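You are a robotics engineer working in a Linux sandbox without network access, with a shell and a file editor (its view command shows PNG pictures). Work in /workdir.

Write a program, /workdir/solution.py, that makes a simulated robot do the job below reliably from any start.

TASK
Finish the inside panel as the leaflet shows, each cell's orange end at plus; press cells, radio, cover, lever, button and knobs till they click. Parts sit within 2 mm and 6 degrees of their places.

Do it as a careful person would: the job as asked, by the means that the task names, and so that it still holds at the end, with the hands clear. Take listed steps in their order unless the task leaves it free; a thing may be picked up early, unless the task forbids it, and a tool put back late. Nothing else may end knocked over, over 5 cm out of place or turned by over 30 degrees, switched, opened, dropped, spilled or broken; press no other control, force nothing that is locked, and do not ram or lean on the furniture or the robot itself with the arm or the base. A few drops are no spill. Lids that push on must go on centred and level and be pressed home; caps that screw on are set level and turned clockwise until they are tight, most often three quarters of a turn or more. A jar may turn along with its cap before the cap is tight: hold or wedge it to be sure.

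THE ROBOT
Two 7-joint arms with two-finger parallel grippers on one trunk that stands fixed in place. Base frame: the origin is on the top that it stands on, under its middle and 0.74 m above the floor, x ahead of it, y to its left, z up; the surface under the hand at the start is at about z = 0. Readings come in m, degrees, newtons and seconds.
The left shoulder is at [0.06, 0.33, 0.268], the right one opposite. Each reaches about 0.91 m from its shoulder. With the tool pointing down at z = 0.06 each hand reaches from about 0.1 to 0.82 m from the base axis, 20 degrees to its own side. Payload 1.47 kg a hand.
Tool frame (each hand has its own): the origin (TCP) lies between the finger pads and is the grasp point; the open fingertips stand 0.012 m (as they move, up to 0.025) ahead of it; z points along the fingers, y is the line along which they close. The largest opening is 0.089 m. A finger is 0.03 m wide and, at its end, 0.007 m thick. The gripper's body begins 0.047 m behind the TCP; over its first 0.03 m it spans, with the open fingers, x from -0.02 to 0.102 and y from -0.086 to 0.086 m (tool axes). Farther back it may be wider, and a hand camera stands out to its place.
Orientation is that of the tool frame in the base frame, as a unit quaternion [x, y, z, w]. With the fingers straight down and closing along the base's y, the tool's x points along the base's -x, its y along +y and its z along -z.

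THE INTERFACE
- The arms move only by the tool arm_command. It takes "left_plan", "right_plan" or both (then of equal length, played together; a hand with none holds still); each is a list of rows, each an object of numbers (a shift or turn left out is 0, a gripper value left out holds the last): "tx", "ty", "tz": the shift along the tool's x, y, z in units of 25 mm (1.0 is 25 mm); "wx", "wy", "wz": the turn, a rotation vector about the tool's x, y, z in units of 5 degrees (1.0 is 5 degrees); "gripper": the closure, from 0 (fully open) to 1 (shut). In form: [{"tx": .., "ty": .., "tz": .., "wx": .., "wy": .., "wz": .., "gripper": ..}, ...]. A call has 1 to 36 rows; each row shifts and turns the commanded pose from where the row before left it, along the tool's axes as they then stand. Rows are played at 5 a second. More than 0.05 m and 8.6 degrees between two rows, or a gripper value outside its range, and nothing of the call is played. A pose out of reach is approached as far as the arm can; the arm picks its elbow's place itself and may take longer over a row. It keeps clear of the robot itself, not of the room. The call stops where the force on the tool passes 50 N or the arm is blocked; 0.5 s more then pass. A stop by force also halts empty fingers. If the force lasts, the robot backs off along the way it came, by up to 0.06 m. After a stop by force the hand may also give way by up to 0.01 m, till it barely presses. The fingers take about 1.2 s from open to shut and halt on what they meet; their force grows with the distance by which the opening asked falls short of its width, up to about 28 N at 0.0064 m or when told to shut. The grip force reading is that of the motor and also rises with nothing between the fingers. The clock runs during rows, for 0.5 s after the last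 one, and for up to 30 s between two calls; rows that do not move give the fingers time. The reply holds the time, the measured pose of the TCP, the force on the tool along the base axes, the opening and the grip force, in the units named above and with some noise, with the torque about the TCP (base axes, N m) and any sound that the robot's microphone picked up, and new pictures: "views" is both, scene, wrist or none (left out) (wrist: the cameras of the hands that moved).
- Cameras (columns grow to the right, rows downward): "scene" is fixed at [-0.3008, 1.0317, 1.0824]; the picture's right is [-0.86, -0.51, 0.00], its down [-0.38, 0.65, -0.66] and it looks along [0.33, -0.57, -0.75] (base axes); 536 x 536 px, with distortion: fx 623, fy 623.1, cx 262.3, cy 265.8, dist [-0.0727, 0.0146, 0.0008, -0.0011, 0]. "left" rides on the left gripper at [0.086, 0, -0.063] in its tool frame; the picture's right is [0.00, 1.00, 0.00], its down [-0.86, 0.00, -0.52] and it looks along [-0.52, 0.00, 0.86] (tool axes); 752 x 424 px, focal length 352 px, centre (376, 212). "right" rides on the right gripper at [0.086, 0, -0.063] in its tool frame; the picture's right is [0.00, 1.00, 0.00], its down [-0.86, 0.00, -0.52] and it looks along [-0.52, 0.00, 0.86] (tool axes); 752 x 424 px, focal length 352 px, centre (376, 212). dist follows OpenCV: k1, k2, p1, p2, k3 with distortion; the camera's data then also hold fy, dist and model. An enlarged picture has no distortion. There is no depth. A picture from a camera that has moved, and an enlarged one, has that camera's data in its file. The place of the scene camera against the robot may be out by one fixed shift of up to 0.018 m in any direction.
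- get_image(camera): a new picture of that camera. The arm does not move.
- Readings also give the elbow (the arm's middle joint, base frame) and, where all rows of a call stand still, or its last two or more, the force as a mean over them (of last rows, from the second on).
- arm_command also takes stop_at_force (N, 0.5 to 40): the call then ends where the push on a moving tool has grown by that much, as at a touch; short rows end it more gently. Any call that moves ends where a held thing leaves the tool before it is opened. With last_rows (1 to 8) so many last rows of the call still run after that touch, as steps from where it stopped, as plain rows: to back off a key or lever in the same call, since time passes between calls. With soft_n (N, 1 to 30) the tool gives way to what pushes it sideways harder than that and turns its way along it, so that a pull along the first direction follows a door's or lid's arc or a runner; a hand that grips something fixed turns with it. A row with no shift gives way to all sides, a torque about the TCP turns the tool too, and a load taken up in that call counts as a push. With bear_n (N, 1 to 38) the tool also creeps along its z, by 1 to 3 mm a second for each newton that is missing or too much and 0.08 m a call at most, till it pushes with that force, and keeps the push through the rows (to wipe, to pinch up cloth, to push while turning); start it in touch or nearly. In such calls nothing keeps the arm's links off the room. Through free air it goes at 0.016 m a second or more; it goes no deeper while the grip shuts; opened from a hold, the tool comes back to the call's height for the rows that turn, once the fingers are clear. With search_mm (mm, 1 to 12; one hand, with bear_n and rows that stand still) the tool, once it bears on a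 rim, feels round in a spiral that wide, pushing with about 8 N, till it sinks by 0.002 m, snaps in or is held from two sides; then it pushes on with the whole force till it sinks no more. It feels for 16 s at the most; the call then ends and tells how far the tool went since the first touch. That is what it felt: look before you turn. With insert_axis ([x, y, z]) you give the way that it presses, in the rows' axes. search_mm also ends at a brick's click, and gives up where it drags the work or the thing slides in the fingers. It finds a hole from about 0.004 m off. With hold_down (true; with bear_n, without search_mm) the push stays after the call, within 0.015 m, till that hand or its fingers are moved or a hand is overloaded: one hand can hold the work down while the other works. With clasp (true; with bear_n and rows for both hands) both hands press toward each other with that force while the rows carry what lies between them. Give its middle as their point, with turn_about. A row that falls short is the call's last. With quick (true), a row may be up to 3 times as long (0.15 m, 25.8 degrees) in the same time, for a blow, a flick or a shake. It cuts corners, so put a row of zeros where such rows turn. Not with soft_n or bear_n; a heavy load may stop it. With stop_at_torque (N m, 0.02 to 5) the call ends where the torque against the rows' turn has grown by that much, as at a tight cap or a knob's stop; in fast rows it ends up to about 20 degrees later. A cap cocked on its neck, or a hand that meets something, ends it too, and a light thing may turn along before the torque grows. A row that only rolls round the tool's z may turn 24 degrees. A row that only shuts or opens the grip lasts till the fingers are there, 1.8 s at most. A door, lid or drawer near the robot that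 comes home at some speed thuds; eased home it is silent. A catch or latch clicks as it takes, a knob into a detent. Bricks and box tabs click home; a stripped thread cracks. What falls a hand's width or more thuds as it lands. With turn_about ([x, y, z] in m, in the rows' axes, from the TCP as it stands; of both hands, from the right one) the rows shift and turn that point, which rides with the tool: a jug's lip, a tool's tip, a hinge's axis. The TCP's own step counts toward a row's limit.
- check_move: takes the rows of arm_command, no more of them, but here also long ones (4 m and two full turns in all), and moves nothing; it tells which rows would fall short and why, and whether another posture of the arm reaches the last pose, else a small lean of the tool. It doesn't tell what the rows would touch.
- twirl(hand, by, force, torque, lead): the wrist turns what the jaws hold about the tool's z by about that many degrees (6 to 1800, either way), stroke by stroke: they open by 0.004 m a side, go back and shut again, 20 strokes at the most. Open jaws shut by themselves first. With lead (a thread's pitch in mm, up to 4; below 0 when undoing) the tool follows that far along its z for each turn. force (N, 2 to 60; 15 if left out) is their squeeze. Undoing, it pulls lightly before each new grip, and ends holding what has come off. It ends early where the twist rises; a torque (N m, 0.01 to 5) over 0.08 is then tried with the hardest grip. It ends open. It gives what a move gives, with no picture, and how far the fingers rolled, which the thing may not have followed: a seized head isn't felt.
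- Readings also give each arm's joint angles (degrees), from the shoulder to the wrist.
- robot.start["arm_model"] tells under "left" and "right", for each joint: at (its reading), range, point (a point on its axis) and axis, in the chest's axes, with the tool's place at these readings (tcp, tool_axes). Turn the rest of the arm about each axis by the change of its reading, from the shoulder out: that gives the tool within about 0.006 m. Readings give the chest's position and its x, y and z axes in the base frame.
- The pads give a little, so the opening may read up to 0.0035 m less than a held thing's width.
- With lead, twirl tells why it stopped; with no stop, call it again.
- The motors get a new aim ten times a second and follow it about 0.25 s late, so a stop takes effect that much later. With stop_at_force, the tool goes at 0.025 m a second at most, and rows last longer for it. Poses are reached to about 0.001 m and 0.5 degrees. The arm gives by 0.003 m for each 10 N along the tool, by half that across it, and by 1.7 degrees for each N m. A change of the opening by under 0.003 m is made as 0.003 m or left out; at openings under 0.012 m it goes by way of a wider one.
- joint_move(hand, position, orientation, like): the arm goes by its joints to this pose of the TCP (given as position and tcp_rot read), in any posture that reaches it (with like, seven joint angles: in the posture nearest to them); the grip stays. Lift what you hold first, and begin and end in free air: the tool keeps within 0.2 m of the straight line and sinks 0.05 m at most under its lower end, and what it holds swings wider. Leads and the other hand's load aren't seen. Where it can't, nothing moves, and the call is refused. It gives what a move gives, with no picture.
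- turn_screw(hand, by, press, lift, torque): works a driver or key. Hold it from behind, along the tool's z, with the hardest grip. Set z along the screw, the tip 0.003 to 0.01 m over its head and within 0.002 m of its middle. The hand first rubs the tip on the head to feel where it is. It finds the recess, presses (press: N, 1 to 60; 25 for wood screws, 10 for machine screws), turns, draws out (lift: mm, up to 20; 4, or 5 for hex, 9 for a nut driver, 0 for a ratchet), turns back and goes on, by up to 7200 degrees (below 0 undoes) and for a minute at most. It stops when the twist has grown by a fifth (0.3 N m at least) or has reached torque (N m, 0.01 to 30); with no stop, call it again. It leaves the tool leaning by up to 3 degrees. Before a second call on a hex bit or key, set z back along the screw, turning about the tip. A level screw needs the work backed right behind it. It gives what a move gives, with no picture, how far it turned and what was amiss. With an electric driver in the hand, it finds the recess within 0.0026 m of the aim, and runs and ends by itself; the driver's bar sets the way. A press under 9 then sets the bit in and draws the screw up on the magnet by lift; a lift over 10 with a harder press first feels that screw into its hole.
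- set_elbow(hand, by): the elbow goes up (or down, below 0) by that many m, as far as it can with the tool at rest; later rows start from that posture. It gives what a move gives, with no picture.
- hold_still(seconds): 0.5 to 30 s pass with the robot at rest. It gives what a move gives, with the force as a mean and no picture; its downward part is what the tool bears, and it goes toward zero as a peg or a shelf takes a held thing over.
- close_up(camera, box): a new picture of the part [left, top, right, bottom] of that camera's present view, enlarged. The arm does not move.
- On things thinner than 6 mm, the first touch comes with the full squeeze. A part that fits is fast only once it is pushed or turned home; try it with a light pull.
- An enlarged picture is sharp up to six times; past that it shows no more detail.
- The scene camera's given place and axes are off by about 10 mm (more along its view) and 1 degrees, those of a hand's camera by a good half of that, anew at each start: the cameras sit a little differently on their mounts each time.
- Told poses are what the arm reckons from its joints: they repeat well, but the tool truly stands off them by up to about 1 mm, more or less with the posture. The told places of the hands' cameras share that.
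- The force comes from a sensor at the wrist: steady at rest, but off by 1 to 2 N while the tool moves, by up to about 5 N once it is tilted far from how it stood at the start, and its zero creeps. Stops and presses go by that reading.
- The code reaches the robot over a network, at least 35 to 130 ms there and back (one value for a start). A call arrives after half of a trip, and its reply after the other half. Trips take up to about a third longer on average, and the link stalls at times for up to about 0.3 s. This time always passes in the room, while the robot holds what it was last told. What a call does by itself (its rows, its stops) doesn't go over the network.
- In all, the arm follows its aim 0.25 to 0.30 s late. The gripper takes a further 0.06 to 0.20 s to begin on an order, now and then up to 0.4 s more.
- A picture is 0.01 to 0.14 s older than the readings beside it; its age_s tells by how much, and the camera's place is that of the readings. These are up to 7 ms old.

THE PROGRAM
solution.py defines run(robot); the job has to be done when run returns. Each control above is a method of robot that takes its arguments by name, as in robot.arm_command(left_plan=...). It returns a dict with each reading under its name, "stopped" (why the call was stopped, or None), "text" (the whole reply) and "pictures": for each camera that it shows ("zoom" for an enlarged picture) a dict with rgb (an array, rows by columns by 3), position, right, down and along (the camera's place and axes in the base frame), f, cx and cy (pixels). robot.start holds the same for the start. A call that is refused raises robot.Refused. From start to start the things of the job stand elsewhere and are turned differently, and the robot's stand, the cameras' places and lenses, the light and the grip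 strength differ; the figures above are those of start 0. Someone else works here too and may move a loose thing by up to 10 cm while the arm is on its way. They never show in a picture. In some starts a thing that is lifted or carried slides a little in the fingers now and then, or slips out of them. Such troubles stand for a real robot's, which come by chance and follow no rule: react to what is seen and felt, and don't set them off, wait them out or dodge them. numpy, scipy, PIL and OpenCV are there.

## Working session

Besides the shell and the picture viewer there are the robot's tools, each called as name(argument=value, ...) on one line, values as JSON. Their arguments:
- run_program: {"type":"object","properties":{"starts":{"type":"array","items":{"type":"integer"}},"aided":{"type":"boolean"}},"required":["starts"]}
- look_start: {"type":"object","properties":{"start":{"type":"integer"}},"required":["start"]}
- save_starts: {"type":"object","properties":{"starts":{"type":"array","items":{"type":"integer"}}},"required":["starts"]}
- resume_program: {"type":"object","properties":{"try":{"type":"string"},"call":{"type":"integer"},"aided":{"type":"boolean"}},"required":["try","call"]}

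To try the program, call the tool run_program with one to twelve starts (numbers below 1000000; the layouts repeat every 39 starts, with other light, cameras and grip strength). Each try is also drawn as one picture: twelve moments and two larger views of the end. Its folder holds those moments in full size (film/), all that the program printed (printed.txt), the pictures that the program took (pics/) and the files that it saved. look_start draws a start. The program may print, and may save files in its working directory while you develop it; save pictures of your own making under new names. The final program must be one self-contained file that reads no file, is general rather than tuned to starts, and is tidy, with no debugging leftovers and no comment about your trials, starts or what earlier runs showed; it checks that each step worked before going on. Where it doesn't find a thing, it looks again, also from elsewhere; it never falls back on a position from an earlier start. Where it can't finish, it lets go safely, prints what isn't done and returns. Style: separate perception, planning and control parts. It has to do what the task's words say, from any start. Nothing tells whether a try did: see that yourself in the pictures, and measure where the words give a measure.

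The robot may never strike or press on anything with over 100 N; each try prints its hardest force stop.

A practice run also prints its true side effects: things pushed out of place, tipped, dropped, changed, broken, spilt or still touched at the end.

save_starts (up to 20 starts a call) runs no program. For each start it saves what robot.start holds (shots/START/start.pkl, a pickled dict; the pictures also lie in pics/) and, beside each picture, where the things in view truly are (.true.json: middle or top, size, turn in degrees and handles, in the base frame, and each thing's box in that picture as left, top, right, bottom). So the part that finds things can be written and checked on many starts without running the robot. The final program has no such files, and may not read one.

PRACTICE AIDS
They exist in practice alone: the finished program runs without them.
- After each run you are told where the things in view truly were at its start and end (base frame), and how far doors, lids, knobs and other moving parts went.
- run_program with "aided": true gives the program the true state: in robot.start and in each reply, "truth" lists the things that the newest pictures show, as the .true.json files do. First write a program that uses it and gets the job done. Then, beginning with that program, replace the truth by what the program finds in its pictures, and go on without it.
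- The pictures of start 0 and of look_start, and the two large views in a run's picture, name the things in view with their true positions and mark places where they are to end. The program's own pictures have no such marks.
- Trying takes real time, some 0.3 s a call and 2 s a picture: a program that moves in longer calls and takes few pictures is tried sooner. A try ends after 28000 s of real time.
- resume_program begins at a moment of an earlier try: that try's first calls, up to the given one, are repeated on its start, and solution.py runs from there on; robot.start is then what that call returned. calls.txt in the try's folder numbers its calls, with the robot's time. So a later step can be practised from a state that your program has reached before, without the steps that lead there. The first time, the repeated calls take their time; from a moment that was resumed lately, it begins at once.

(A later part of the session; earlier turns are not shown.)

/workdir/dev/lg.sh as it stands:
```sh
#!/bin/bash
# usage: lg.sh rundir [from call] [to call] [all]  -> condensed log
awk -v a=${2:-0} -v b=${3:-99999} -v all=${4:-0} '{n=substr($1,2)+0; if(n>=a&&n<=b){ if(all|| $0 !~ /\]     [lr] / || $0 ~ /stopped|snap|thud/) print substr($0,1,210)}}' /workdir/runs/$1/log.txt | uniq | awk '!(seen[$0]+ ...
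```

run_program(starts=[342,267,269,270,266,268,271,272,274,275,276,277])

```text
start 342: the program ran to its end; ended at 971 s after 437 calls; force stops 0; side effects: none; picture: runs/042_start342/film.png
truly, at the start (base frame, m): cell carrier middle [0.376, -0.306, 0.011], turned 156.0 degrees; return spring cassette middle [0.212, 0.193, 0.009], turned 63.0 degrees; lever spindle middle [0.351, 0.257, 0.025], turned -91.0 degrees; radio module middle [0.383, -0.125, 0.005], turned 94.0 degrees; alkaline cell middle [0.27, -0.401, 0.012], turned -106.0 degrees; alkaline cell middle [0.257, -0.447, 0.012], turned 74.0 degrees; alkaline cell middle [0.243, -0.493, 0.012], turned 74.0 degrees; alkaline cell middle [0.23, -0.539, 0.012], turned -106.0 degrees; cell cover middle [0.415, -0.526, 0.009], turned -35.0 degrees; paddle lever middle [0.048, 0.217, 0.01], turned -143.0 degrees; lever button middle [0.365, 0.012, 0.007], turned 116.0 degrees; inside panel leaflet middle [0.582, -0.168, 0.133], turned -89.0 degrees; inside panel housing middle [0.27, -0.15, 0.022], turned -90.0 degrees; lever parts board middle [0.385, 0.181, 0.013], turned -91.0 degrees; cell board middle [0.25, -0.471, 0.005], turned -106.0 degrees
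truly, at the end (base frame, m): return spring cassette middle [0.271, -0.138, 0.034], turned -89.0 degrees; radio module middle [0.271, -0.19, 0.033], turned 90.0 degrees; cell cover middle [0.271, -0.26, 0.044], turned -90.0 degrees; paddle lever middle [0.271, -0.164, 0.059], turned -89.0 degrees; lever button middle [0.271, -0.138, 0.075], turned 151.0 degrees; thumb turn knob middle [0.271, -0.082, 0.039], turned 90.0 degrees; privacy turn knob middle [0.271, -0.034, 0.039], turned -89.0 degrees
[435, 3 retries] All parts are fitted.
[437, 3 retries] end clock 971.4 cpu 314 wall 1730

start 267: the program ran to its end; ended at 891 s after 436 calls; force stops 0; side effects: none; picture: runs/042_start267/film.png
truly, at the start (base frame, m): cell carrier middle [0.347, -0.398, 0.011], turned 41.0 degrees; return spring cassette middle [0.118, -0.089, 0.009], turned -75.0 degrees; lever spindle middle [0.25, 0.25, 0.025], turned -90.0 degrees; radio module middle [0.131, -0.25, 0.005], turned -87.0 degrees; alkaline cell middle [0.232, -0.412, 0.012], turned -118.0 degrees; alkaline cell middle [0.209, -0.455, 0.012], turned 62.0 degrees; alkaline cell middle [0.186, -0.497, 0.012], turned 62.0 degrees; alkaline cell middle [0.164, -0.539, 0.012], turned -118.0 degrees; cell cover middle [0.363, -0.27, 0.009], turned 82.0 degrees; paddle lever middle [0.22, 0.333, 0.01], turned -26.0 degrees; lever button middle [0.183, -0.146, 0.007], turned 171.0 degrees; thumb turn knob middle [0.098, 0.234, 0.013], turned 64.0 degrees; privacy turn knob middle [0.379, -0.086, 0.013], turned -81.0 degrees; inside panel leaflet middle [0.577, -0.191, 0.133], turned -92.0 degrees; inside panel housing middle [0.27, -0.15, 0.022], turned -90.0 degrees; lever parts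 board middle [0.285, 0.175, 0.013], turned -90.0 degrees
truly, at the end (base frame, m): return spring cassette middle [0.271, -0.138, 0.034], turned -90.0 degrees; radio module middle [0.271, -0.19, 0.033], turned 90.0 degrees; cell cover middle [0.27, -0.26, 0.044], turned 90.0 degrees; paddle lever middle [0.271, -0.164, 0.059], turned -89.0 degrees; lever button middle [0.27, -0.138, 0.075], turned 76.0 degrees; thumb turn knob middle [0.27, -0.082, 0.039], turned 88.0 degrees; privacy turn knob middle [0.27, -0.034, 0.039], turned 90.0 degrees
[434, 0 retries] All parts are fitted.
[436, 0 retries] end clock 891.2 cpu 222 wall 1546

start 269: the program ran to its end; ended at 849 s after 432 calls; force stops 0; side effects: none; picture: runs/042_start269/film.png
truly, at the start (base frame, m): cell carrier middle [0.403, -0.021, 0.011], turned 106.0 degrees; lever spindle middle [0.25, 0.45, 0.025], turned -90.0 degrees; radio module middle [0.448, 0.217, 0.005], turned 67.0 degrees; alkaline cell middle [0.145, -0.069, 0.012], turned -76.0 degrees; alkaline cell middle [0.156, -0.116, 0.012], turned 104.0 degrees; alkaline cell middle [0.167, -0.162, 0.012], turned 104.0 degrees; alkaline cell middle [0.179, -0.209, 0.012], turned -76.0 degrees; cell cover middle [0.348, -0.3, 0.009], turned -115.0 degrees; paddle lever middle [0.416, 0.345, 0.01], turned 141.0 degrees; lever button middle [0.191, 0.303, 0.007], turned 120.0 degrees; thumb turn knob middle [0.34, 0.466, 0.018], turned -20.0 degrees; privacy turn knob middle [0.42, 0.152, 0.013], turned -82.0 degrees; inside panel leaflet middle [0.574, -0.058, 0.133], turned -94.0 degrees; lever parts board middle [0.285, 0.375, 0.013], turned -90.0 degrees; inside panel housing middle [0.27, 0.05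, 0.022], turned -90.0 degrees; cell board middle [0.162, -0.14, 0.005], turned -76.0 degrees
truly, at the end (base frame, m): return spring cassette middle [0.27, 0.062, 0.034], turned 90.0 degrees; radio module middle [0.271, 0.01, 0.033], turned 90.0 degrees; cell cover middle [0.27, -0.06, 0.044], turned 90.0 degrees; paddle lever middle [0.27, 0.036, 0.059], turned -90.0 degrees; lever button middle [0.27, 0.062, 0.075], turned 120.0 degrees; thumb turn knob middle [0.27, 0.118, 0.039], turned -90.0 degrees; privacy turn knob middle [0.27, 0.166, 0.039], turned -90.0 degrees
[427, 0 retries] All parts are fitted.
[429, 0 retries] end clock 848.8 cpu 203 wall 1475

start 270: the program ran to its end; ended at 856 s after 416 calls; force stops 0; side effects: none; picture: runs/042_start270/film.png
truly, at the start (base frame, m): cell carrier middle [0.304, -0.383, 0.011], turned -37.0 degrees; return spring cassette middle [0.379, -0.006, 0.009], turned -81.0 degrees; lever spindle middle [0.288, 0.339, 0.025], turned -90.0 degrees; radio module middle [0.41, -0.11, 0.005], turned 144.0 degrees; alkaline cell middle [0.165, -0.184, 0.012], turned -89.0 degrees; alkaline cell middle [0.166, -0.232, 0.012], turned 91.0 degrees; alkaline cell middle [0.166, -0.28, 0.012], turned 91.0 degrees; alkaline cell middle [0.167, -0.328, 0.012], turned -89.0 degrees; cell cover middle [0.292, -0.555, 0.009], turned -145.0 degrees; lever button middle [0.147, 0.17, 0.007], turned 44.0 degrees; thumb turn knob middle [0.433, 0.419, 0.013], turned 110.0 degrees; privacy turn knob middle [0.436, 0.098, 0.013], turned 11.0 degrees; inside panel leaflet middle [0.604, 0.04, 0.133], turned -92.0 degrees; inside panel housing middle [0.27, -0.05, 0.022], turned -90.0 degrees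; lever parts board middle [0.323, 0.264, 0.013], turned -90.0 degrees; cell board middle [0.166, -0.257, 0.005], turned -89.0 degrees
truly, at the end (base frame, m): return spring cassette middle [0.27, -0.038, 0.034], turned 90.0 degrees; radio module middle [0.27, -0.09, 0.033], turned 90.0 degrees; cell cover middle [0.27, -0.16, 0.044], turned -90.0 degrees; paddle lever middle [0.27, -0.064, 0.059], turned -90.0 degrees; lever button middle [0.27, -0.038, 0.075], turned 91.0 degrees; thumb turn knob middle [0.27, 0.018, 0.039], turned 90.0 degrees; privacy turn knob middle [0.27, 0.066, 0.039], turned 90.0 degrees
[414, 0 retries] All parts are fitted.
[416, 0 retries] end clock 856.1 cpu 194 wall 1425

start 266: the program ran to its end; ended at 799 s after 418 calls; force stops 0; side effects: none; picture: runs/042_start266/film.png
truly, at the start (base frame, m): cell carrier middle [0.417, -0.241, 0.011], turned -4.0 degrees; return spring cassette middle [0.295, 0.122, 0.009], turned -32.0 degrees; lever spindle middle [0.175, 0.586, 0.025], turned -85.0 degrees; radio module middle [0.337, 0.198, 0.005], turned -68.0 degrees; alkaline cell middle [0.147, -0.04, 0.012], turned -87.0 degrees; alkaline cell middle [0.15, -0.088, 0.012], turned 93.0 degrees; alkaline cell middle [0.152, -0.136, 0.012], turned 93.0 degrees; alkaline cell middle [0.154, -0.184, 0.012], turned -87.0 degrees; cell cover middle [0.373, -0.048, 0.009], turned -56.0 degrees; paddle lever middle [0.042, 0.588, 0.01], turned 152.0 degrees; lever button middle [0.331, 0.574, 0.007], turned -154.0 degrees; thumb turn knob middle [0.24, 0.475, 0.018], turned -35.0 degrees; privacy turn knob middle [0.214, 0.621, 0.018], turned -169.0 degrees; inside panel leaflet middle [0.503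, 0.299, 0.133], turned -82.0 degrees; inside panel housing middle [0.22, 0.2, 0.022], turned -90.0 degrees; lever parts board middle [0.217, 0.515, 0.013], turned -85.0 degrees
truly, at the end (base frame, m): return spring cassette middle [0.22, 0.212, 0.034], turned -89.0 degrees; radio module middle [0.22, 0.16, 0.033], turned -90.0 degrees; cell cover middle [0.22, 0.09, 0.044], turned 90.0 degrees; paddle lever middle [0.221, 0.186, 0.059], turned -88.0 degrees; lever button middle [0.22, 0.212, 0.075], turned -119.0 degrees; thumb turn knob middle [0.22, 0.268, 0.039], turned -89.0 degrees; privacy turn knob middle [0.22, 0.316, 0.039], turned 91.0 degrees
[415, 0 retries] All parts are fitted.
[418, 0 retries] end clock 799.3 cpu 165 wall 1279

start 268: the program ran to its end; ended at 850 s after 434 calls; force stops 0; side effects: none; picture: runs/042_start268/film.png
truly, at the start (base frame, m): cell carrier middle [0.386, -0.133, 0.011], turned 93.0 degrees; return spring cassette middle [0.368, 0.021, 0.009], turned -36.0 degrees; lever spindle middle [0.248, 0.442, 0.025], turned -92.0 degrees; radio module middle [0.159, 0.039, 0.005], turned 141.0 degrees; alkaline cell middle [0.238, -0.188, 0.012], turned -110.0 degrees; alkaline cell middle [0.221, -0.233, 0.012], turned 70.0 degrees; alkaline cell middle [0.205, -0.278, 0.012], turned 70.0 degrees; alkaline cell middle [0.188, -0.323, 0.012], turned -110.0 degrees; cell cover middle [0.339, -0.25, 0.009], turned 100.0 degrees; paddle lever middle [0.079, 0.081, 0.01], turned -59.0 degrees; lever button middle [0.201, 0.53, 0.007], turned 153.0 degrees; thumb turn knob middle [0.408, 0.419, 0.013], turned -138.0 degrees; privacy turn knob middle [0.287, 0.418, 0.015], turned 84.0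 degrees; inside panel leaflet middle [0.587, -0.021, 0.133], turned -95.0 degrees; inside panel housing middle [0.27, 0.05, 0.022], turned -90.0 degrees; cell board middle [0.213, -0.256, 0.005], turned -110.0 degrees
truly, at the end (base frame, m): return spring cassette middle [0.27, 0.062, 0.034], turned 90.0 degrees; radio module middle [0.27, 0.01, 0.033], turned -90.0 degrees; cell cover middle [0.27, -0.06, 0.044], turned -90.0 degrees; paddle lever middle [0.27, 0.036, 0.059], turned -90.0 degrees; lever button middle [0.27, 0.062, 0.075], turned -30.0 degrees; thumb turn knob middle [0.27, 0.118, 0.039], turned 90.0 degrees; privacy turn knob middle [0.27, 0.166, 0.039], turned 90.0 degrees
[429, 0 retries] All parts are fitted.
[431, 0 retries] end clock 850.0 cpu 205 wall 1470

start 271: the program ran to its end; ended at 1164 s after 529 calls; force stops 0; side effects: none; picture: runs/042_start271/film.png
truly, at the start (base frame, m): cell carrier middle [0.032, -0.206, 0.011], turned 86.0 degrees; return spring cassette middle [0.081, 0.166, 0.009], turned -168.0 degrees; lever spindle middle [0.178, 0.444, 0.025], turned -87.0 degrees; radio module middle [0.4, 0.395, 0.005], turned 67.0 degrees; alkaline cell middle [0.199, -0.182, 0.012], turned -90.0 degrees; alkaline cell middle [0.199, -0.23, 0.012], turned 90.0 degrees; alkaline cell middle [0.199, -0.278, 0.012], turned 90.0 degrees; alkaline cell middle [0.199, -0.326, 0.012], turned -90.0 degrees; cell cover middle [0.304, -0.214, 0.009], turned 81.0 degrees; paddle lever middle [0.181, 0.299, 0.017], turned 97.0 degrees; lever button middle [0.091, 0.235, 0.007], turned -5.0 degrees; thumb turn knob middle [0.376, 0.489, 0.013], turned -76.0 degrees; privacy turn knob middle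 [0.348, 0.026, 0.013], turned -113.0 degrees; inside panel leaflet middle [0.514, 0.12, 0.133], turned -83.0 degrees; cell board middle [0.199, -0.255, 0.005], turned -90.0 degrees; inside panel housing middle [0.22, 0.05, 0.022], turned -90.0 degrees
truly, at the end (base frame, m): return spring cassette middle [0.22, 0.061, 0.034], turned 90.0 degrees; radio module middle [0.22, 0.01, 0.033], turned -90.0 degrees; cell cover middle [0.22, -0.06, 0.044], turned 90.0 degrees; paddle lever middle [0.22, 0.036, 0.059], turned -90.0 degrees; lever button middle [0.22, 0.062, 0.075], turned 165.0 degrees; thumb turn knob middle [0.22, 0.118, 0.039], turned 90.0 degrees; privacy turn knob middle [0.22, 0.166, 0.039], turned -90.0 degrees
[527, 4 retries] All parts are fitted.
[529, 4 retries] end clock 1164.1 cpu 350 wall 1903

start 272: the program ran to its end; ended at 2533 s after 639 calls; force stops 0; side effects: none; picture: runs/042_start272/film.png
truly, at the start (base frame, m): cell carrier middle [0.326, -0.228, 0.011], turned -70.0 degrees; return spring cassette middle [0.447, 0.348, 0.009], turned 118.0 degrees; radio module middle [0.155, 0.165, 0.005], turned -14.0 degrees; alkaline cell middle [0.109, -0.003, 0.012], turned -77.0 degrees; alkaline cell middle [0.12, -0.049, 0.012], turned 103.0 degrees; alkaline cell middle [0.131, -0.096, 0.012], turned 103.0 degrees; alkaline cell middle [0.142, -0.143, 0.012], turned -77.0 degrees; cell cover middle [0.384, -0.059, 0.009], turned -125.0 degrees; paddle lever middle [0.205, 0.672, 0.01], turned -149.0 degrees; lever button middle [0.36, 0.075, 0.007], turned -92.0 degrees; thumb turn knob middle [0.369, 0.488, 0.013], turned 118.0 degrees; privacy turn knob middle [0.362, 0.598, 0.013],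 turned 103.0 degrees; inside panel leaflet middle [0.584, 0.087, 0.133], turned -95.0 degrees; inside panel housing middle [0.27, 0.15, 0.022], turned -90.0 degrees; lever parts board middle [0.234, 0.457, 0.013], turned -85.0 degrees; cell board middle [0.126, -0.074, 0.005], turned -77.0 degrees
truly, at the end (base frame, m): return spring cassette middle [0.271, 0.163, 0.034], turned -90.0 degrees; cell cover middle [0.27, 0.041, 0.044], turned -90.0 degrees; paddle lever middle [0.27, 0.137, 0.059], turned -90.0 degrees; lever button middle [0.27, 0.163, 0.075], turned -105.0 degrees; thumb turn knob middle [0.27, 0.219, 0.039], turned -90.0 degrees; privacy turn knob middle [0.27, 0.267, 0.039], turned -90.0 degrees
[636, 3 retries] All parts are fitted.
[639, 3 retries] end clock 2533.1 cpu 3796 wall 5980

start 274: the program ran to its end; ended at 762 s after 405 calls; force stops 0; side effects: none; picture: runs/042_start274/film.png
truly, at the start (base frame, m): cell carrier middle [0.383, -0.159, 0.011], turned 137.0 degrees; return spring cassette middle [0.167, -0.061, 0.009], turned 82.0 degrees; radio module middle [0.421, 0.004, 0.005], turned 179.0 degrees; alkaline cell middle [0.264, -0.289, 0.012], turned -95.0 degrees; alkaline cell middle [0.26, -0.337, 0.012], turned 85.0 degrees; alkaline cell middle [0.256, -0.384, 0.012], turned 85.0 degrees; alkaline cell middle [0.252, -0.432, 0.012], turned -95.0 degrees; cell cover middle [0.144, -0.45, 0.009], turned 69.0 degrees; paddle lever middle [0.324, 0.455, 0.01], turned 148.0 degrees; lever button middle [0.419, 0.22, 0.007], turned 74.0 degrees; thumb turn knob middle [0.363, -0.009, 0.013], turned 84.0 degrees; privacy turn knob middle [0.34, 0.099, 0.013], turned 17.0 degrees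; inside panel leaflet middle [0.558, -0.02, 0.133], turned -87.0 degrees; inside panel housing middle [0.27, -0.05, 0.022], turned -90.0 degrees; lever parts board middle [0.272, 0.266, 0.013], turned -90.0 degrees; cell board middle [0.258, -0.362, 0.005], turned -95.0 degrees
truly, at the end (base frame, m): return spring cassette middle [0.271, -0.038, 0.034], turned -90.0 degrees; radio module middle [0.27, -0.09, 0.033], turned -90.0 degrees; cell cover middle [0.271, -0.16, 0.044], turned 90.0 degrees; paddle lever middle [0.271, -0.064, 0.059], turned -90.0 degrees; lever button middle [0.271, -0.038, 0.075], turned -60.0 degrees; thumb turn knob middle [0.27, 0.018, 0.039], turned 90.0 degrees; privacy turn knob middle [0.27, 0.066, 0.039], turned 90.0 degrees
[403, 0 retries] All parts are fitted.
[405, 0 retries] end clock 761.8 cpu 186 wall 1332

start 275: the program ran to its end; ended at 880 s after 444 calls; force stops 0; side effects: none; picture: runs/042_start275/film.png
truly, at the start (base frame, m): cell carrier middle [0.383, 0.226, 0.011], turned -137.0 degrees; return spring cassette middle [0.426, 0.526, 0.009], turned 61.0 degrees; lever spindle middle [0.126, 0.62, 0.025], turned -67.0 degrees; radio module middle [0.437, 0.074, 0.005], turned 44.0 degrees; alkaline cell middle [0.291, -0.02, 0.012], turned -103.0 degrees; alkaline cell middle [0.28, -0.066, 0.012], turned 77.0 degrees; alkaline cell middle [0.269, -0.113, 0.012], turned 77.0 degrees; alkaline cell middle [0.258, -0.16, 0.012], turned -103.0 degrees; cell cover middle [0.141, -0.02, 0.009], turned -89.0 degrees; paddle lever middle [0.386, 0.386, 0.01], turned -73.0 degrees; lever button middle [0.292, 0.766, 0.007], turned 123.0 degrees; privacy turn knob middle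 [0.172, 0.575, 0.018], turned 149.0 degrees; cell board middle [0.274, -0.091, 0.005], turned -103.0 degrees; lever parts board middle [0.188, 0.565, 0.013], turned -67.0 degrees; inside panel leaflet middle [0.599, 0.272, 0.133], turned -86.0 degrees; inside panel housing middle [0.27, 0.25, 0.022], turned -90.0 degrees
truly, at the end (base frame, m): return spring cassette middle [0.271, 0.262, 0.034], turned -90.0 degrees; radio module middle [0.271, 0.21, 0.033], turned 90.0 degrees; cell cover middle [0.27, 0.14, 0.044], turned -90.0 degrees; paddle lever middle [0.271, 0.236, 0.059], turned -90.0 degrees; lever button middle [0.27, 0.262, 0.075], turned -119.0 degrees; thumb turn knob middle [0.27, 0.318, 0.039], turned -90.0 degrees; privacy turn knob middle [0.27, 0.366, 0.039], turned 92.0 degrees
[442, 0 retries] All parts are fitted.
[444, 0 retries] end clock 880.2 cpu 188 wall 1407

start 276: the program ran to its end; ended at 954 s after 480 calls; force stops 0; side effects: none; picture: runs/042_start276/film.png
truly, at the start (base frame, m): cell carrier middle [0.138, 0.089, 0.011], turned -77.0 degrees; return spring cassette middle [0.496, 0.37, 0.009], turned -36.0 degrees; radio module middle [0.386, 0.077, 0.005], turned -96.0 degrees; alkaline cell middle [0.226, -0.083, 0.012], turned -128.0 degrees; alkaline cell middle [0.197, -0.121, 0.012], turned 52.0 degrees; alkaline cell middle [0.167, -0.159, 0.012], turned 52.0 degrees; alkaline cell middle [0.138, -0.197, 0.012], turned -128.0 degrees; cell cover middle [0.37, -0.164, 0.009], turned -119.0 degrees; paddle lever middle [0.292, 0.631, 0.01], turned -36.0 degrees; lever button middle [0.138, 0.26, 0.007], turned -118.0 degrees; thumb turn knob middle [0.408, 0.324, 0.013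], turned -25.0 degrees; privacy turn knob middle [0.301, 0.521, 0.018], turned -164.0 degrees; inside panel leaflet middle [0.577, 0.034, 0.133], turned -97.0 degrees; inside panel housing middle [0.27, 0.15, 0.022], turned -90.0 degrees; lever parts board middle [0.249, 0.455, 0.013], turned -89.0 degrees; cell board middle [0.181, -0.141, 0.005], turned -128.0 degrees
truly, at the end (base frame, m): return spring cassette middle [0.271, 0.162, 0.034], turned -90.0 degrees; radio module middle [0.271, 0.111, 0.033], turned -90.0 degrees; cell cover middle [0.27, 0.041, 0.044], turned 90.0 degrees; paddle lever middle [0.271, 0.137, 0.059], turned -90.0 degrees; lever button middle [0.27, 0.163, 0.075], turned 61.0 degrees; thumb turn knob middle [0.27, 0.219, 0.039], turned 90.0 degrees; privacy turn knob middle [0.27, 0.267, 0.039], turned 90.0 degrees
[478, 0 retries] All parts are fitted.
[480, 0 retries] end clock 954.2 cpu 273 wall 1650

start 277: the program ran to its end; ended at 923 s after 451 calls; force stops 1, the hardest at 57 N; side effects: none; picture: runs/042_start277/film.png
truly, at the start (base frame, m): cell carrier middle [0.423, -0.478, 0.011], turned 106.0 degrees; return spring cassette middle [0.052, -0.178, 0.009], turned 21.0 degrees; lever spindle middle [0.2, 0.2, 0.025], turned -90.0 degrees; radio module middle [0.344, 0.059, 0.005], turned -109.0 degrees; alkaline cell middle [0.119, -0.464, 0.012], turned -108.0 degrees; alkaline cell middle [0.104, -0.509, 0.012], turned 72.0 degrees; alkaline cell middle [0.089, -0.555, 0.012], turned 72.0 degrees; alkaline cell middle [0.075, -0.601, 0.012], turned -108.0 degrees; cell cover middle [0.478, -0.623, 0.009], turned 144.0 degrees; paddle lever middle [0.284, 0.19, 0.015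], turned -133.0 degrees; lever button middle [0.342, -0.319, 0.007], turned -34.0 degrees; thumb turn knob middle [0.124, 0.038, 0.013], turned 146.0 degrees; privacy turn knob middle [0.098, -0.105, 0.013], turned 151.0 degrees; inside panel leaflet middle [0.492, -0.175, 0.133], turned -95.0 degrees; inside panel housing middle [0.22, -0.2, 0.022], turned -90.0 degrees; lever parts board middle [0.235, 0.125, 0.013], turned -90.0 degrees
truly, at the end (base frame, m): cell carrier middle [0.232, -0.31, 0.039], turned -90.0 degrees; return spring cassette middle [0.052, -0.178, 0.009], turned 21.0 degrees; lever spindle middle [0.2, 0.2, 0.025], turned -90.0 degrees; radio module middle [0.221, -0.239, 0.033], turned -91.0 degrees; alkaline cell middle [0.232, -0.277, 0.039], turned -88.0 degrees; alkaline cell middle [0.433, 0.153, 0.025], turned 169.0 degrees; alkaline cell middle [0.232, -0.299, 0.039], turned -93.0 degrees; alkaline cell middle [0.342, -0.03, 0.007], turned 135.0 degrees; cell cover middle [0.478, -0.623, 0.009], turned 144.0 degrees; paddle lever middle [0.284, 0.19, 0.015], turned -133.0 degrees; lever button middle [0.342, -0.319, 0.007], turned -34.0 degrees; thumb turn knob middle [0.124, 0.038, 0.013], turned 146.0 degrees; privacy turn knob middle [0.098, -0.105, 0.013], turned 151.0 degrees
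[445, 18 retries] Stopped, as the cell could not be fitted. Not fitted: cell, cover, cassette, spindle, lever, button, privacy knob, thumb knob.
[448, 18 retries] end clock 922.6 cpu 331 wall 1735
```

```bash
cd /workdir; cat runs/042_start277/printed.txt | cut -c1-150; dev/lg.sh 042_start277 30 230 | cut -c1-190
```

```text
[445, 18 retries] Stopped, as the cell could not be fitted. Not fitted: cell, cover, cassette, spindle, lever, button, privacy knob, thumb knob.
[448, 18 retries] end clock 922.6 cpu 331 wall 1735
[34 41.9]   gains [ 94. 100. 106.]
[34 41.9] SURVEY 15s [('EASEL', [492.0, -175.0]), ('FIXTURE', [222.0, -197.0]), ('HOUSING', [222.0, -197.0]), ('PARTS_BOARD', [235.0, 128.0]), ('CELL_BOARD', [98.0, -532.0])] [([53.0, -177.0
[34 41.9] ADVANCE radio
[34 41.9]   plan_look 1s right cost 3.7 tilt 5 w 88.8 open 89 short 0.0 grip [ 124.    72.8  179.4 -124.7 -124.7   -5.4]
[36 54.3]   recognise 6s [124.  39.] [26.9 26.9] ['radio', 'thumb knob'] -> ('thumb knob', 0.8, False, array([123.4,  39. ,  13. ]), 0, None)
[36 54.3]   plan_look 1s right cost 3.7 tilt 5 w 88.8 open 89 short 0.0 grip [ 362.9   89.3  179.4 -153.6  -88.7   -6.7]
[38 63.4]   recognise 6s [346.  60.] [28. 32.] ['radio', 'thumb knob'] -> ('radio', 0.9, False, array([344.2,  59.2,   4.9]), 90, 1.0)
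[38 63.4]   plan_take 5s right cost 18.3 tilt 1 w 28.0 open 42 short 0.0 grip [ -0.  -20.8  -3.  -69.3 -69.3 -69.3]
[42 78.5]   confirm radio [ 0.4 -0.1  0.2 -0.6 -0.1  0. ] 0.82 [344.6  59.1   5.1]
[47 86.4]   in hand radio [-0.1  0.2  0.3 -0.2  2.  -0.1] sup 0.79 0.9
[47 86.4] ADVANCE radio
[47 86.4]   plan_put 0s None
[47 86.4]   plan_exchange 5s ('right cost 0.0 tilt 61 w 27.9 open 36 short 0.0 grip [  0.2 -21.8  -2.3 -70.5 -70.9 -67.9]', 'left cost 0.0 tilt 28 w 10.0 open 18 short 0.0 grip [ 18.    0.  
[53 103.0]   in hand radio [ 0.6  0.8  0.2 -0.5 -0.6 -0.4] sup 0.9 0.91
[59 112.5]   in hand radio [-0.4  0.2  0.1 -0.2  0.5  0.3] sup 0.86 0.85
[59 112.5] ADVANCE radio
[59 112.5]   plan_put 0s left cost 4.5 tilt 1 w 10.1 open 14 short 3 grip [  18.9   -0.3   40.5 -179.6   -0.6    1.2]
[65 121.9]   in hand radio [-0.  -0.   0.  -0.  -0.  -1.1] sup 0.79 0.83
[65 121.9]   socket housing moved [-1.7 -2.6  0.  -0.   0.  -0.1] sup [0.62, 0.7] base [ 0. -0.  0.  0.  0. -0.] at [ 220.2 -239.6   20. ]
[68 127.2]   lowered to 4.54
[70 130.7] ADVANCE radio
[70 130.7]   plan_press 0s right cost 11.6 tilt 0 w 0.0 open 0 short 0.0 grip [  0.    0.   24.3 173.9  46.6  -0. ]
[79 151.2]     r rows10 stop_at_force=14 p [ 219.7 -239.7   69.5] e [0. 0. 0.] gap 0.0 F [-0.1  0.2  0.7] stopped in row 9 ( snap 
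[80 153.0]   pressed; clicks 1
[80 153.0] ADVANCE carrier
[80 153.0]   plan_look 0s right cost 3.8 tilt 5 w 88.8 open 89 short 0.0 grip [ 422.6 -442.9  179.4 -124.7 -124.7   -5.4]
[86 166.0]   recognise 9s [ 422.6 -476.7] [ 75.  100.8] ['cover', 'carrier'] -> ('carrier', 0.83, False, array([ 423.3, -478. ,   10.3]), 0, 0.2)
[86 166.0]   plan_look 1s right cost -9.8 tilt 5 w 88.8 open 89 short 0.0 grip [ 439.5 -505.9  179.4  153.6  -88.7    6.7]
[89 180.6]   recognise 8s [ 422.6 -476.7] [ 75.  100.8] ['carrier'] -> ('carrier', 0.79, False, array([ 423.7, -477.4,   10.3]), 0, 0.8)
[90 180.6]   plan_look 0s right cost 3.7 tilt 5 w 88.8 open 89 short 0.0 grip [ 494.3 -650.8  179.4  153.6  -88.7    6.7]
[92 191.6]   recognise 9s [ 477.4 -621.5] [ 70.4 105.6] ['cover', 'carrier'] -> ('cover', 0.89, False, array([ 478.4, -622.6,    8.7]), 0, None)
[92 191.6]   plan_take 2s right cost 19.7 tilt 30 w 58.0 open 72 short 0.0 grip [  0.   16.1  38.4 110.4 110.4 -29.6]
[96 206.2]   confirm carrier [-0.9  0.1  0.1 -0.2 -0.2 -0.1] 0.84 [ 422.8 -477.4   10.4]
[101 214.5]   in hand carrier [ 1.1  0.1 -1.   0.2  0.2  0.3] sup 0.59 0.63
[101 214.5] ADVANCE carrier
[101 214.5]   plan_put 0s right cost 9.7 tilt 30 w 58.0 open 62 short 4 grip [ -0.2  15.2  37.9 109.8 110.5 -29.5]
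[106 221.3]   in hand carrier [ 0.3  0.1 -0.3  0.2  0.1 -0.2] sup 0.66 0.67
[106 221.3]   socket housing moved [ 0.3  0.7  0.   0.  -0.  -0. ] sup [0.63, 0.7] base [-0.  0.  0. -0. -0.  0.] at [ 220.4 -308.9   20. ]
[108 226.6]   lowered to 3.85
[110 229.6] ADVANCE carrier
[110 229.6]   plan_press 0s right cost 11.8 tilt 0 w 0.0 open 0 short 0.0 grip [   0.    -0.    24.3 -180.     0.     0. ]
[112 235.2]   !! joint_move the robot refused joint_move: it found no way there; nothing moved
[117 243.0]     r rows10 stop_at_force=8 p [ 220.6 -309.1   52.9] e [0. 0. 0.] gap 0.0 F [-0.3  0.4  1.1] stopped in row 10   
[118 244.8]   pressed; clicks 0
[118 244.8] ADVANCE cell
[118 244.8]   plan_look 1s right cost 5.2 tilt 5 w 88.8 open 89 short 0.0 grip [ 187.6 -500.1  269.3  172.5  -46.2    7.5]
[124 256.0]   recognise 6s [ 120.3 -461.2] [18.9 50.3] ['cell', 'cassette'] -> ('cell', 0.97, False, array([ 119.6, -463.9,   12.1]), 0, 2.0)
[125 256.0]   recognise 5s [  88.9 -553.3] [17.1 49.3] ['cell', 'cassette'] -> ('cell', 0.94, False, array([  90.5, -555.1,   12. ]), 0, 2.0)
[126 256.0]   recognise 6s [ 103.1 -508.4] [17.5 48.2] ['cell', 'cassette'] -> ('cell', 0.89, False, array([ 105.2, -509.3,   12.1]), 0, 2.0)
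[126 256.0]   plan_take 4s right cost 17.1 tilt 20 w 14.3 open 28 short 0.0 grip [  15.7    0.    25.3 -177.3   -0.    31.3]
[130 281.2]   confirm cell [-0.2 -0.2 -0.  -0.  -0.1 -0.2] 0.96 [ 119.5 -464.1   12.1]
[138 293.5]   in hand cell [-0.2 -0.8  0.5  0.2 -0.2 -0. ] sup 0.66 0.75
[138 293.5] ADVANCE cell
[138 293.5]   plan_put 0s right cost 5.1 tilt 20 w 14.1 open 18 short 9 grip [ 17.2   0.2  24.9 177.1   0.  -31.1]
[143 298.1]   in hand cell [ 0.  -0.1 -0.  -0.   0.  -0.2] sup 0.64 0.69
[143 298.1]   socket housing moved [ 0.3 -0.5 -0.   0.   0.   0.2] sup [0.65, 0.78] base [ 0.   0.2 -0.2  0.2 -0.  -0.4] at [ 220.8 -277.    29.9]
[145 302.8]   lowered to 8.19
[147 305.8] ADVANCE cell
[147 305.8]   plan_press 0s left cost 6.8 tilt 10 w 0.0 open 0 short 0.0 grip [  -2.5   -0.9   25.1  -99.7 -142.4   12.5]
[155 324.2]     l rows15 stop_at_force=14 p [ 218.3 -279.3   63.8] e [0. 0. 0.] gap 0.0 F [0.1 0.3 1. ] stopped in row 15   
[156 326.4]     l rows8 stop_at_force=28 p [ 218.8 -279.7   61.6] e [0. 0. 0.] gap 0.0 F [-2.   2.1 16. ]  snap 
[157 328.2]   pressed; clicks 1
[157 328.2] ADVANCE cell
[157 328.2]   plan_look 0s right cost 4.2 tilt 5 w 88.8 open 89 short 0.0 grip [  76.5 -634.9  179.4  124.7 -124.7    5.4]
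[164 342.4]   recognise 5s [  76.5 -601.1] [17.5 49. ] ['cell', 'cassette'] -> ('cell', 0.99, False, array([  75.6, -600.7,   12. ]), 0, 2.0)
[164 342.4]   plan_take 3s right cost 19.2 tilt 30 w 14.3 open 28 short 0.0 grip [  19.2    0.    24.5 -173.9   -0.    46.6]
[168 354.6]   confirm cell [-0.3  0.  -0.2  0.1  0.3 -0.3] 0.97 [  90.1 -555.1   11.7]
[176 366.5]   in hand cell [ 0.5 -0.3  0.   0.  -0.1 -0.9] sup 0.68 0.8
[176 366.5] ADVANCE cell
[176 366.5]   plan_put 0s right cost 6.1 tilt 30 w 14.1 open 18 short 9 grip [ 19.4   0.3  25.5 173.6  -1.6 -46.3]
[181 372.5]   in hand cell [ 0.  -0.  -0.   0.1  0.2 -0. ] sup 0.66 0.77
[181 372.5]   socket housing moved [ 0.6 -0.  -0.  -0.  -0.  -0.1] sup [0.71, 0.75] base [ 0.3  0.7 -0.3  0.1 -0.1 -0.3] at [ 221.7 -298.    29.8]
[183 376.8]     r rows8 stop_at_force=6 p [ 240.7 -298.3   71.2] e [0. 0. 0.] gap 14.1 F [-0.9 -0.6 -0.3] stopped in row 6 (  
[184 385.1]     r rows4 bear_n=6 search_mm=3.5 p [ 239.9 -300.1   56.9] e [0. 0. 0.] gap 14.1 F [-0.8  0.   1.4] stopped in row 4 (right hand): it sank and bears again, or is held from two s
[184 385.1]   lowered to 1.78
[186 388.1] ADVANCE cell
[186 388.1]   plan_press 0s right cost 9.1 tilt 10 w 0.0 open 0 short 0.0 grip [  2.5  -0.9  25.1 -99.7 142.4 -12.5]
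[192 400.2]     r rows15 stop_at_force=14 p [ 224.1 -298.4   69.6] e [0. 0. 0.] gap 0.0 F [-1.7 -0.7  2.3] stopped in row 11  snap 
[193 402.2]     r rows11 stop_at_force=28 p [ 224.5 -297.4   69.8] e [0. 0. 0.] gap 0.0 F [-1.5  0.   4.1] stopped in row 7 (  
[194 404.5]     r rows14 stop_at_force=40 p [ 224.9 -297.4   69.8] e [0. 0. 0.] gap 0.0 F [-1.2  0.5  6. ] stopped in row 9 (  
[195 406.1]     r rows7 stop_at_force=40 p [ 225.7 -296.9   69.7] e [0. 0. 0.] gap 0.0 F [-2.2 -0.1  8.2] stopped in row 5 (  
[196 407.9] PRINT Trying again: the cell is not home.
[196 407.9] ADVANCE cell
[197 407.9]   look round True [([222.0, -298.0], [25.0, 50.0]), ([284.0, -292.0], [12.0, 116.0])]
[198 407.9]   plan_look 1s right cost 5.2 tilt 10 w 88.8 open 89 short 0.0 grip [ 286.6 -260.6  188.1  170.8   45.8  -14.9]
[202 415.7]   search 20s [ 221.7 -298.    23. ] [25. 50.] cell -> (0.68, array([ 234. , -299. ,   37.8]), 22, [2.0, 2.0])
[203 415.7]   look round True [([222.0, -298.0], [25.0, 50.0]), ([284.0, -292.0], [12.0, 116.0])]
[204 415.7]   plan_look 1s right cost 6.5 tilt 20 w 88.8 open 89 short 0.0 grip [ 230.1 -302.8  205.6  -41.5 -155.1   -7.3]
[207 442.0]   search 58s [ 221.7 -298.    23. ] [25. 50.] cell -> (0.64, array([ 235.1, -298.6,   39.3]), 22, [2.0, 2.0])
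[207 442.0]   plan_look 1s right cost 5.4 tilt 20 w 88.8 open 89 short 0.0 grip [ 292.4 -296.8  182.6  -41.5 -155.1   -7.3]
[209 473.1]   search 19s [ 284. -292.    0.] [ 12. 116.] cell -> (0.66, array([ 235.1, -298.6,   39.5]), 22, [2.0, 2.0])
[209 473.1]   plan_look 1s right cost 5.3 tilt 10 w 88.8 open 89 short 0.0 grip [ 321.5 -356.9  165.1 -151.1   87.3   13.2]
[211 498.2]   search 46s [ 284. -292.    0.] [ 12. 116.] cell -> None
[211 498.2]   plan_take 6s right cost 25.6 tilt 10 w 14.3 open 28 short 0.0 grip [  11.7    0.    25.4 -179.3   -0.    15.7]
[216 535.9]   confirm cell [-0.1  1.3 -0.  -0.  -0.1  0. ] 0.96 [ 105.1 -508.    12. ]
[220 543.0]     r rows5 stop_at_force=3.5 p [  94.3 -505.4   36.4] e [0. 0. 0.] gap 18.1 F [-0.5 -0.3  0.9] stopped in row 5 (  
[224 547.3]   in hand cell [ 0.2 -0.8 -0.2  0.1  0.1  0.2] sup 0.73 0.8
[224 547.3] ADVANCE cell
[224 547.3]   plan_put 0s right cost 4.5 tilt 10 w 14.1 open 18 short 7 grip [ 11.    0.1  24.7 179.3   0.2 -15.6]
[230 556.3]   in hand cell [ 0.1 -0.1 -0.1 -0.   0.2 -0.1] sup 0.71 0.74
[230 556.3]   socket housing moved [-0.1  0.4 -0.   0.   0.   0. ] sup [0.54, 0.4] base [ 0.  0.  0. -0. -0. -0.] at [ 221.3 -298.3   30.1]
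```

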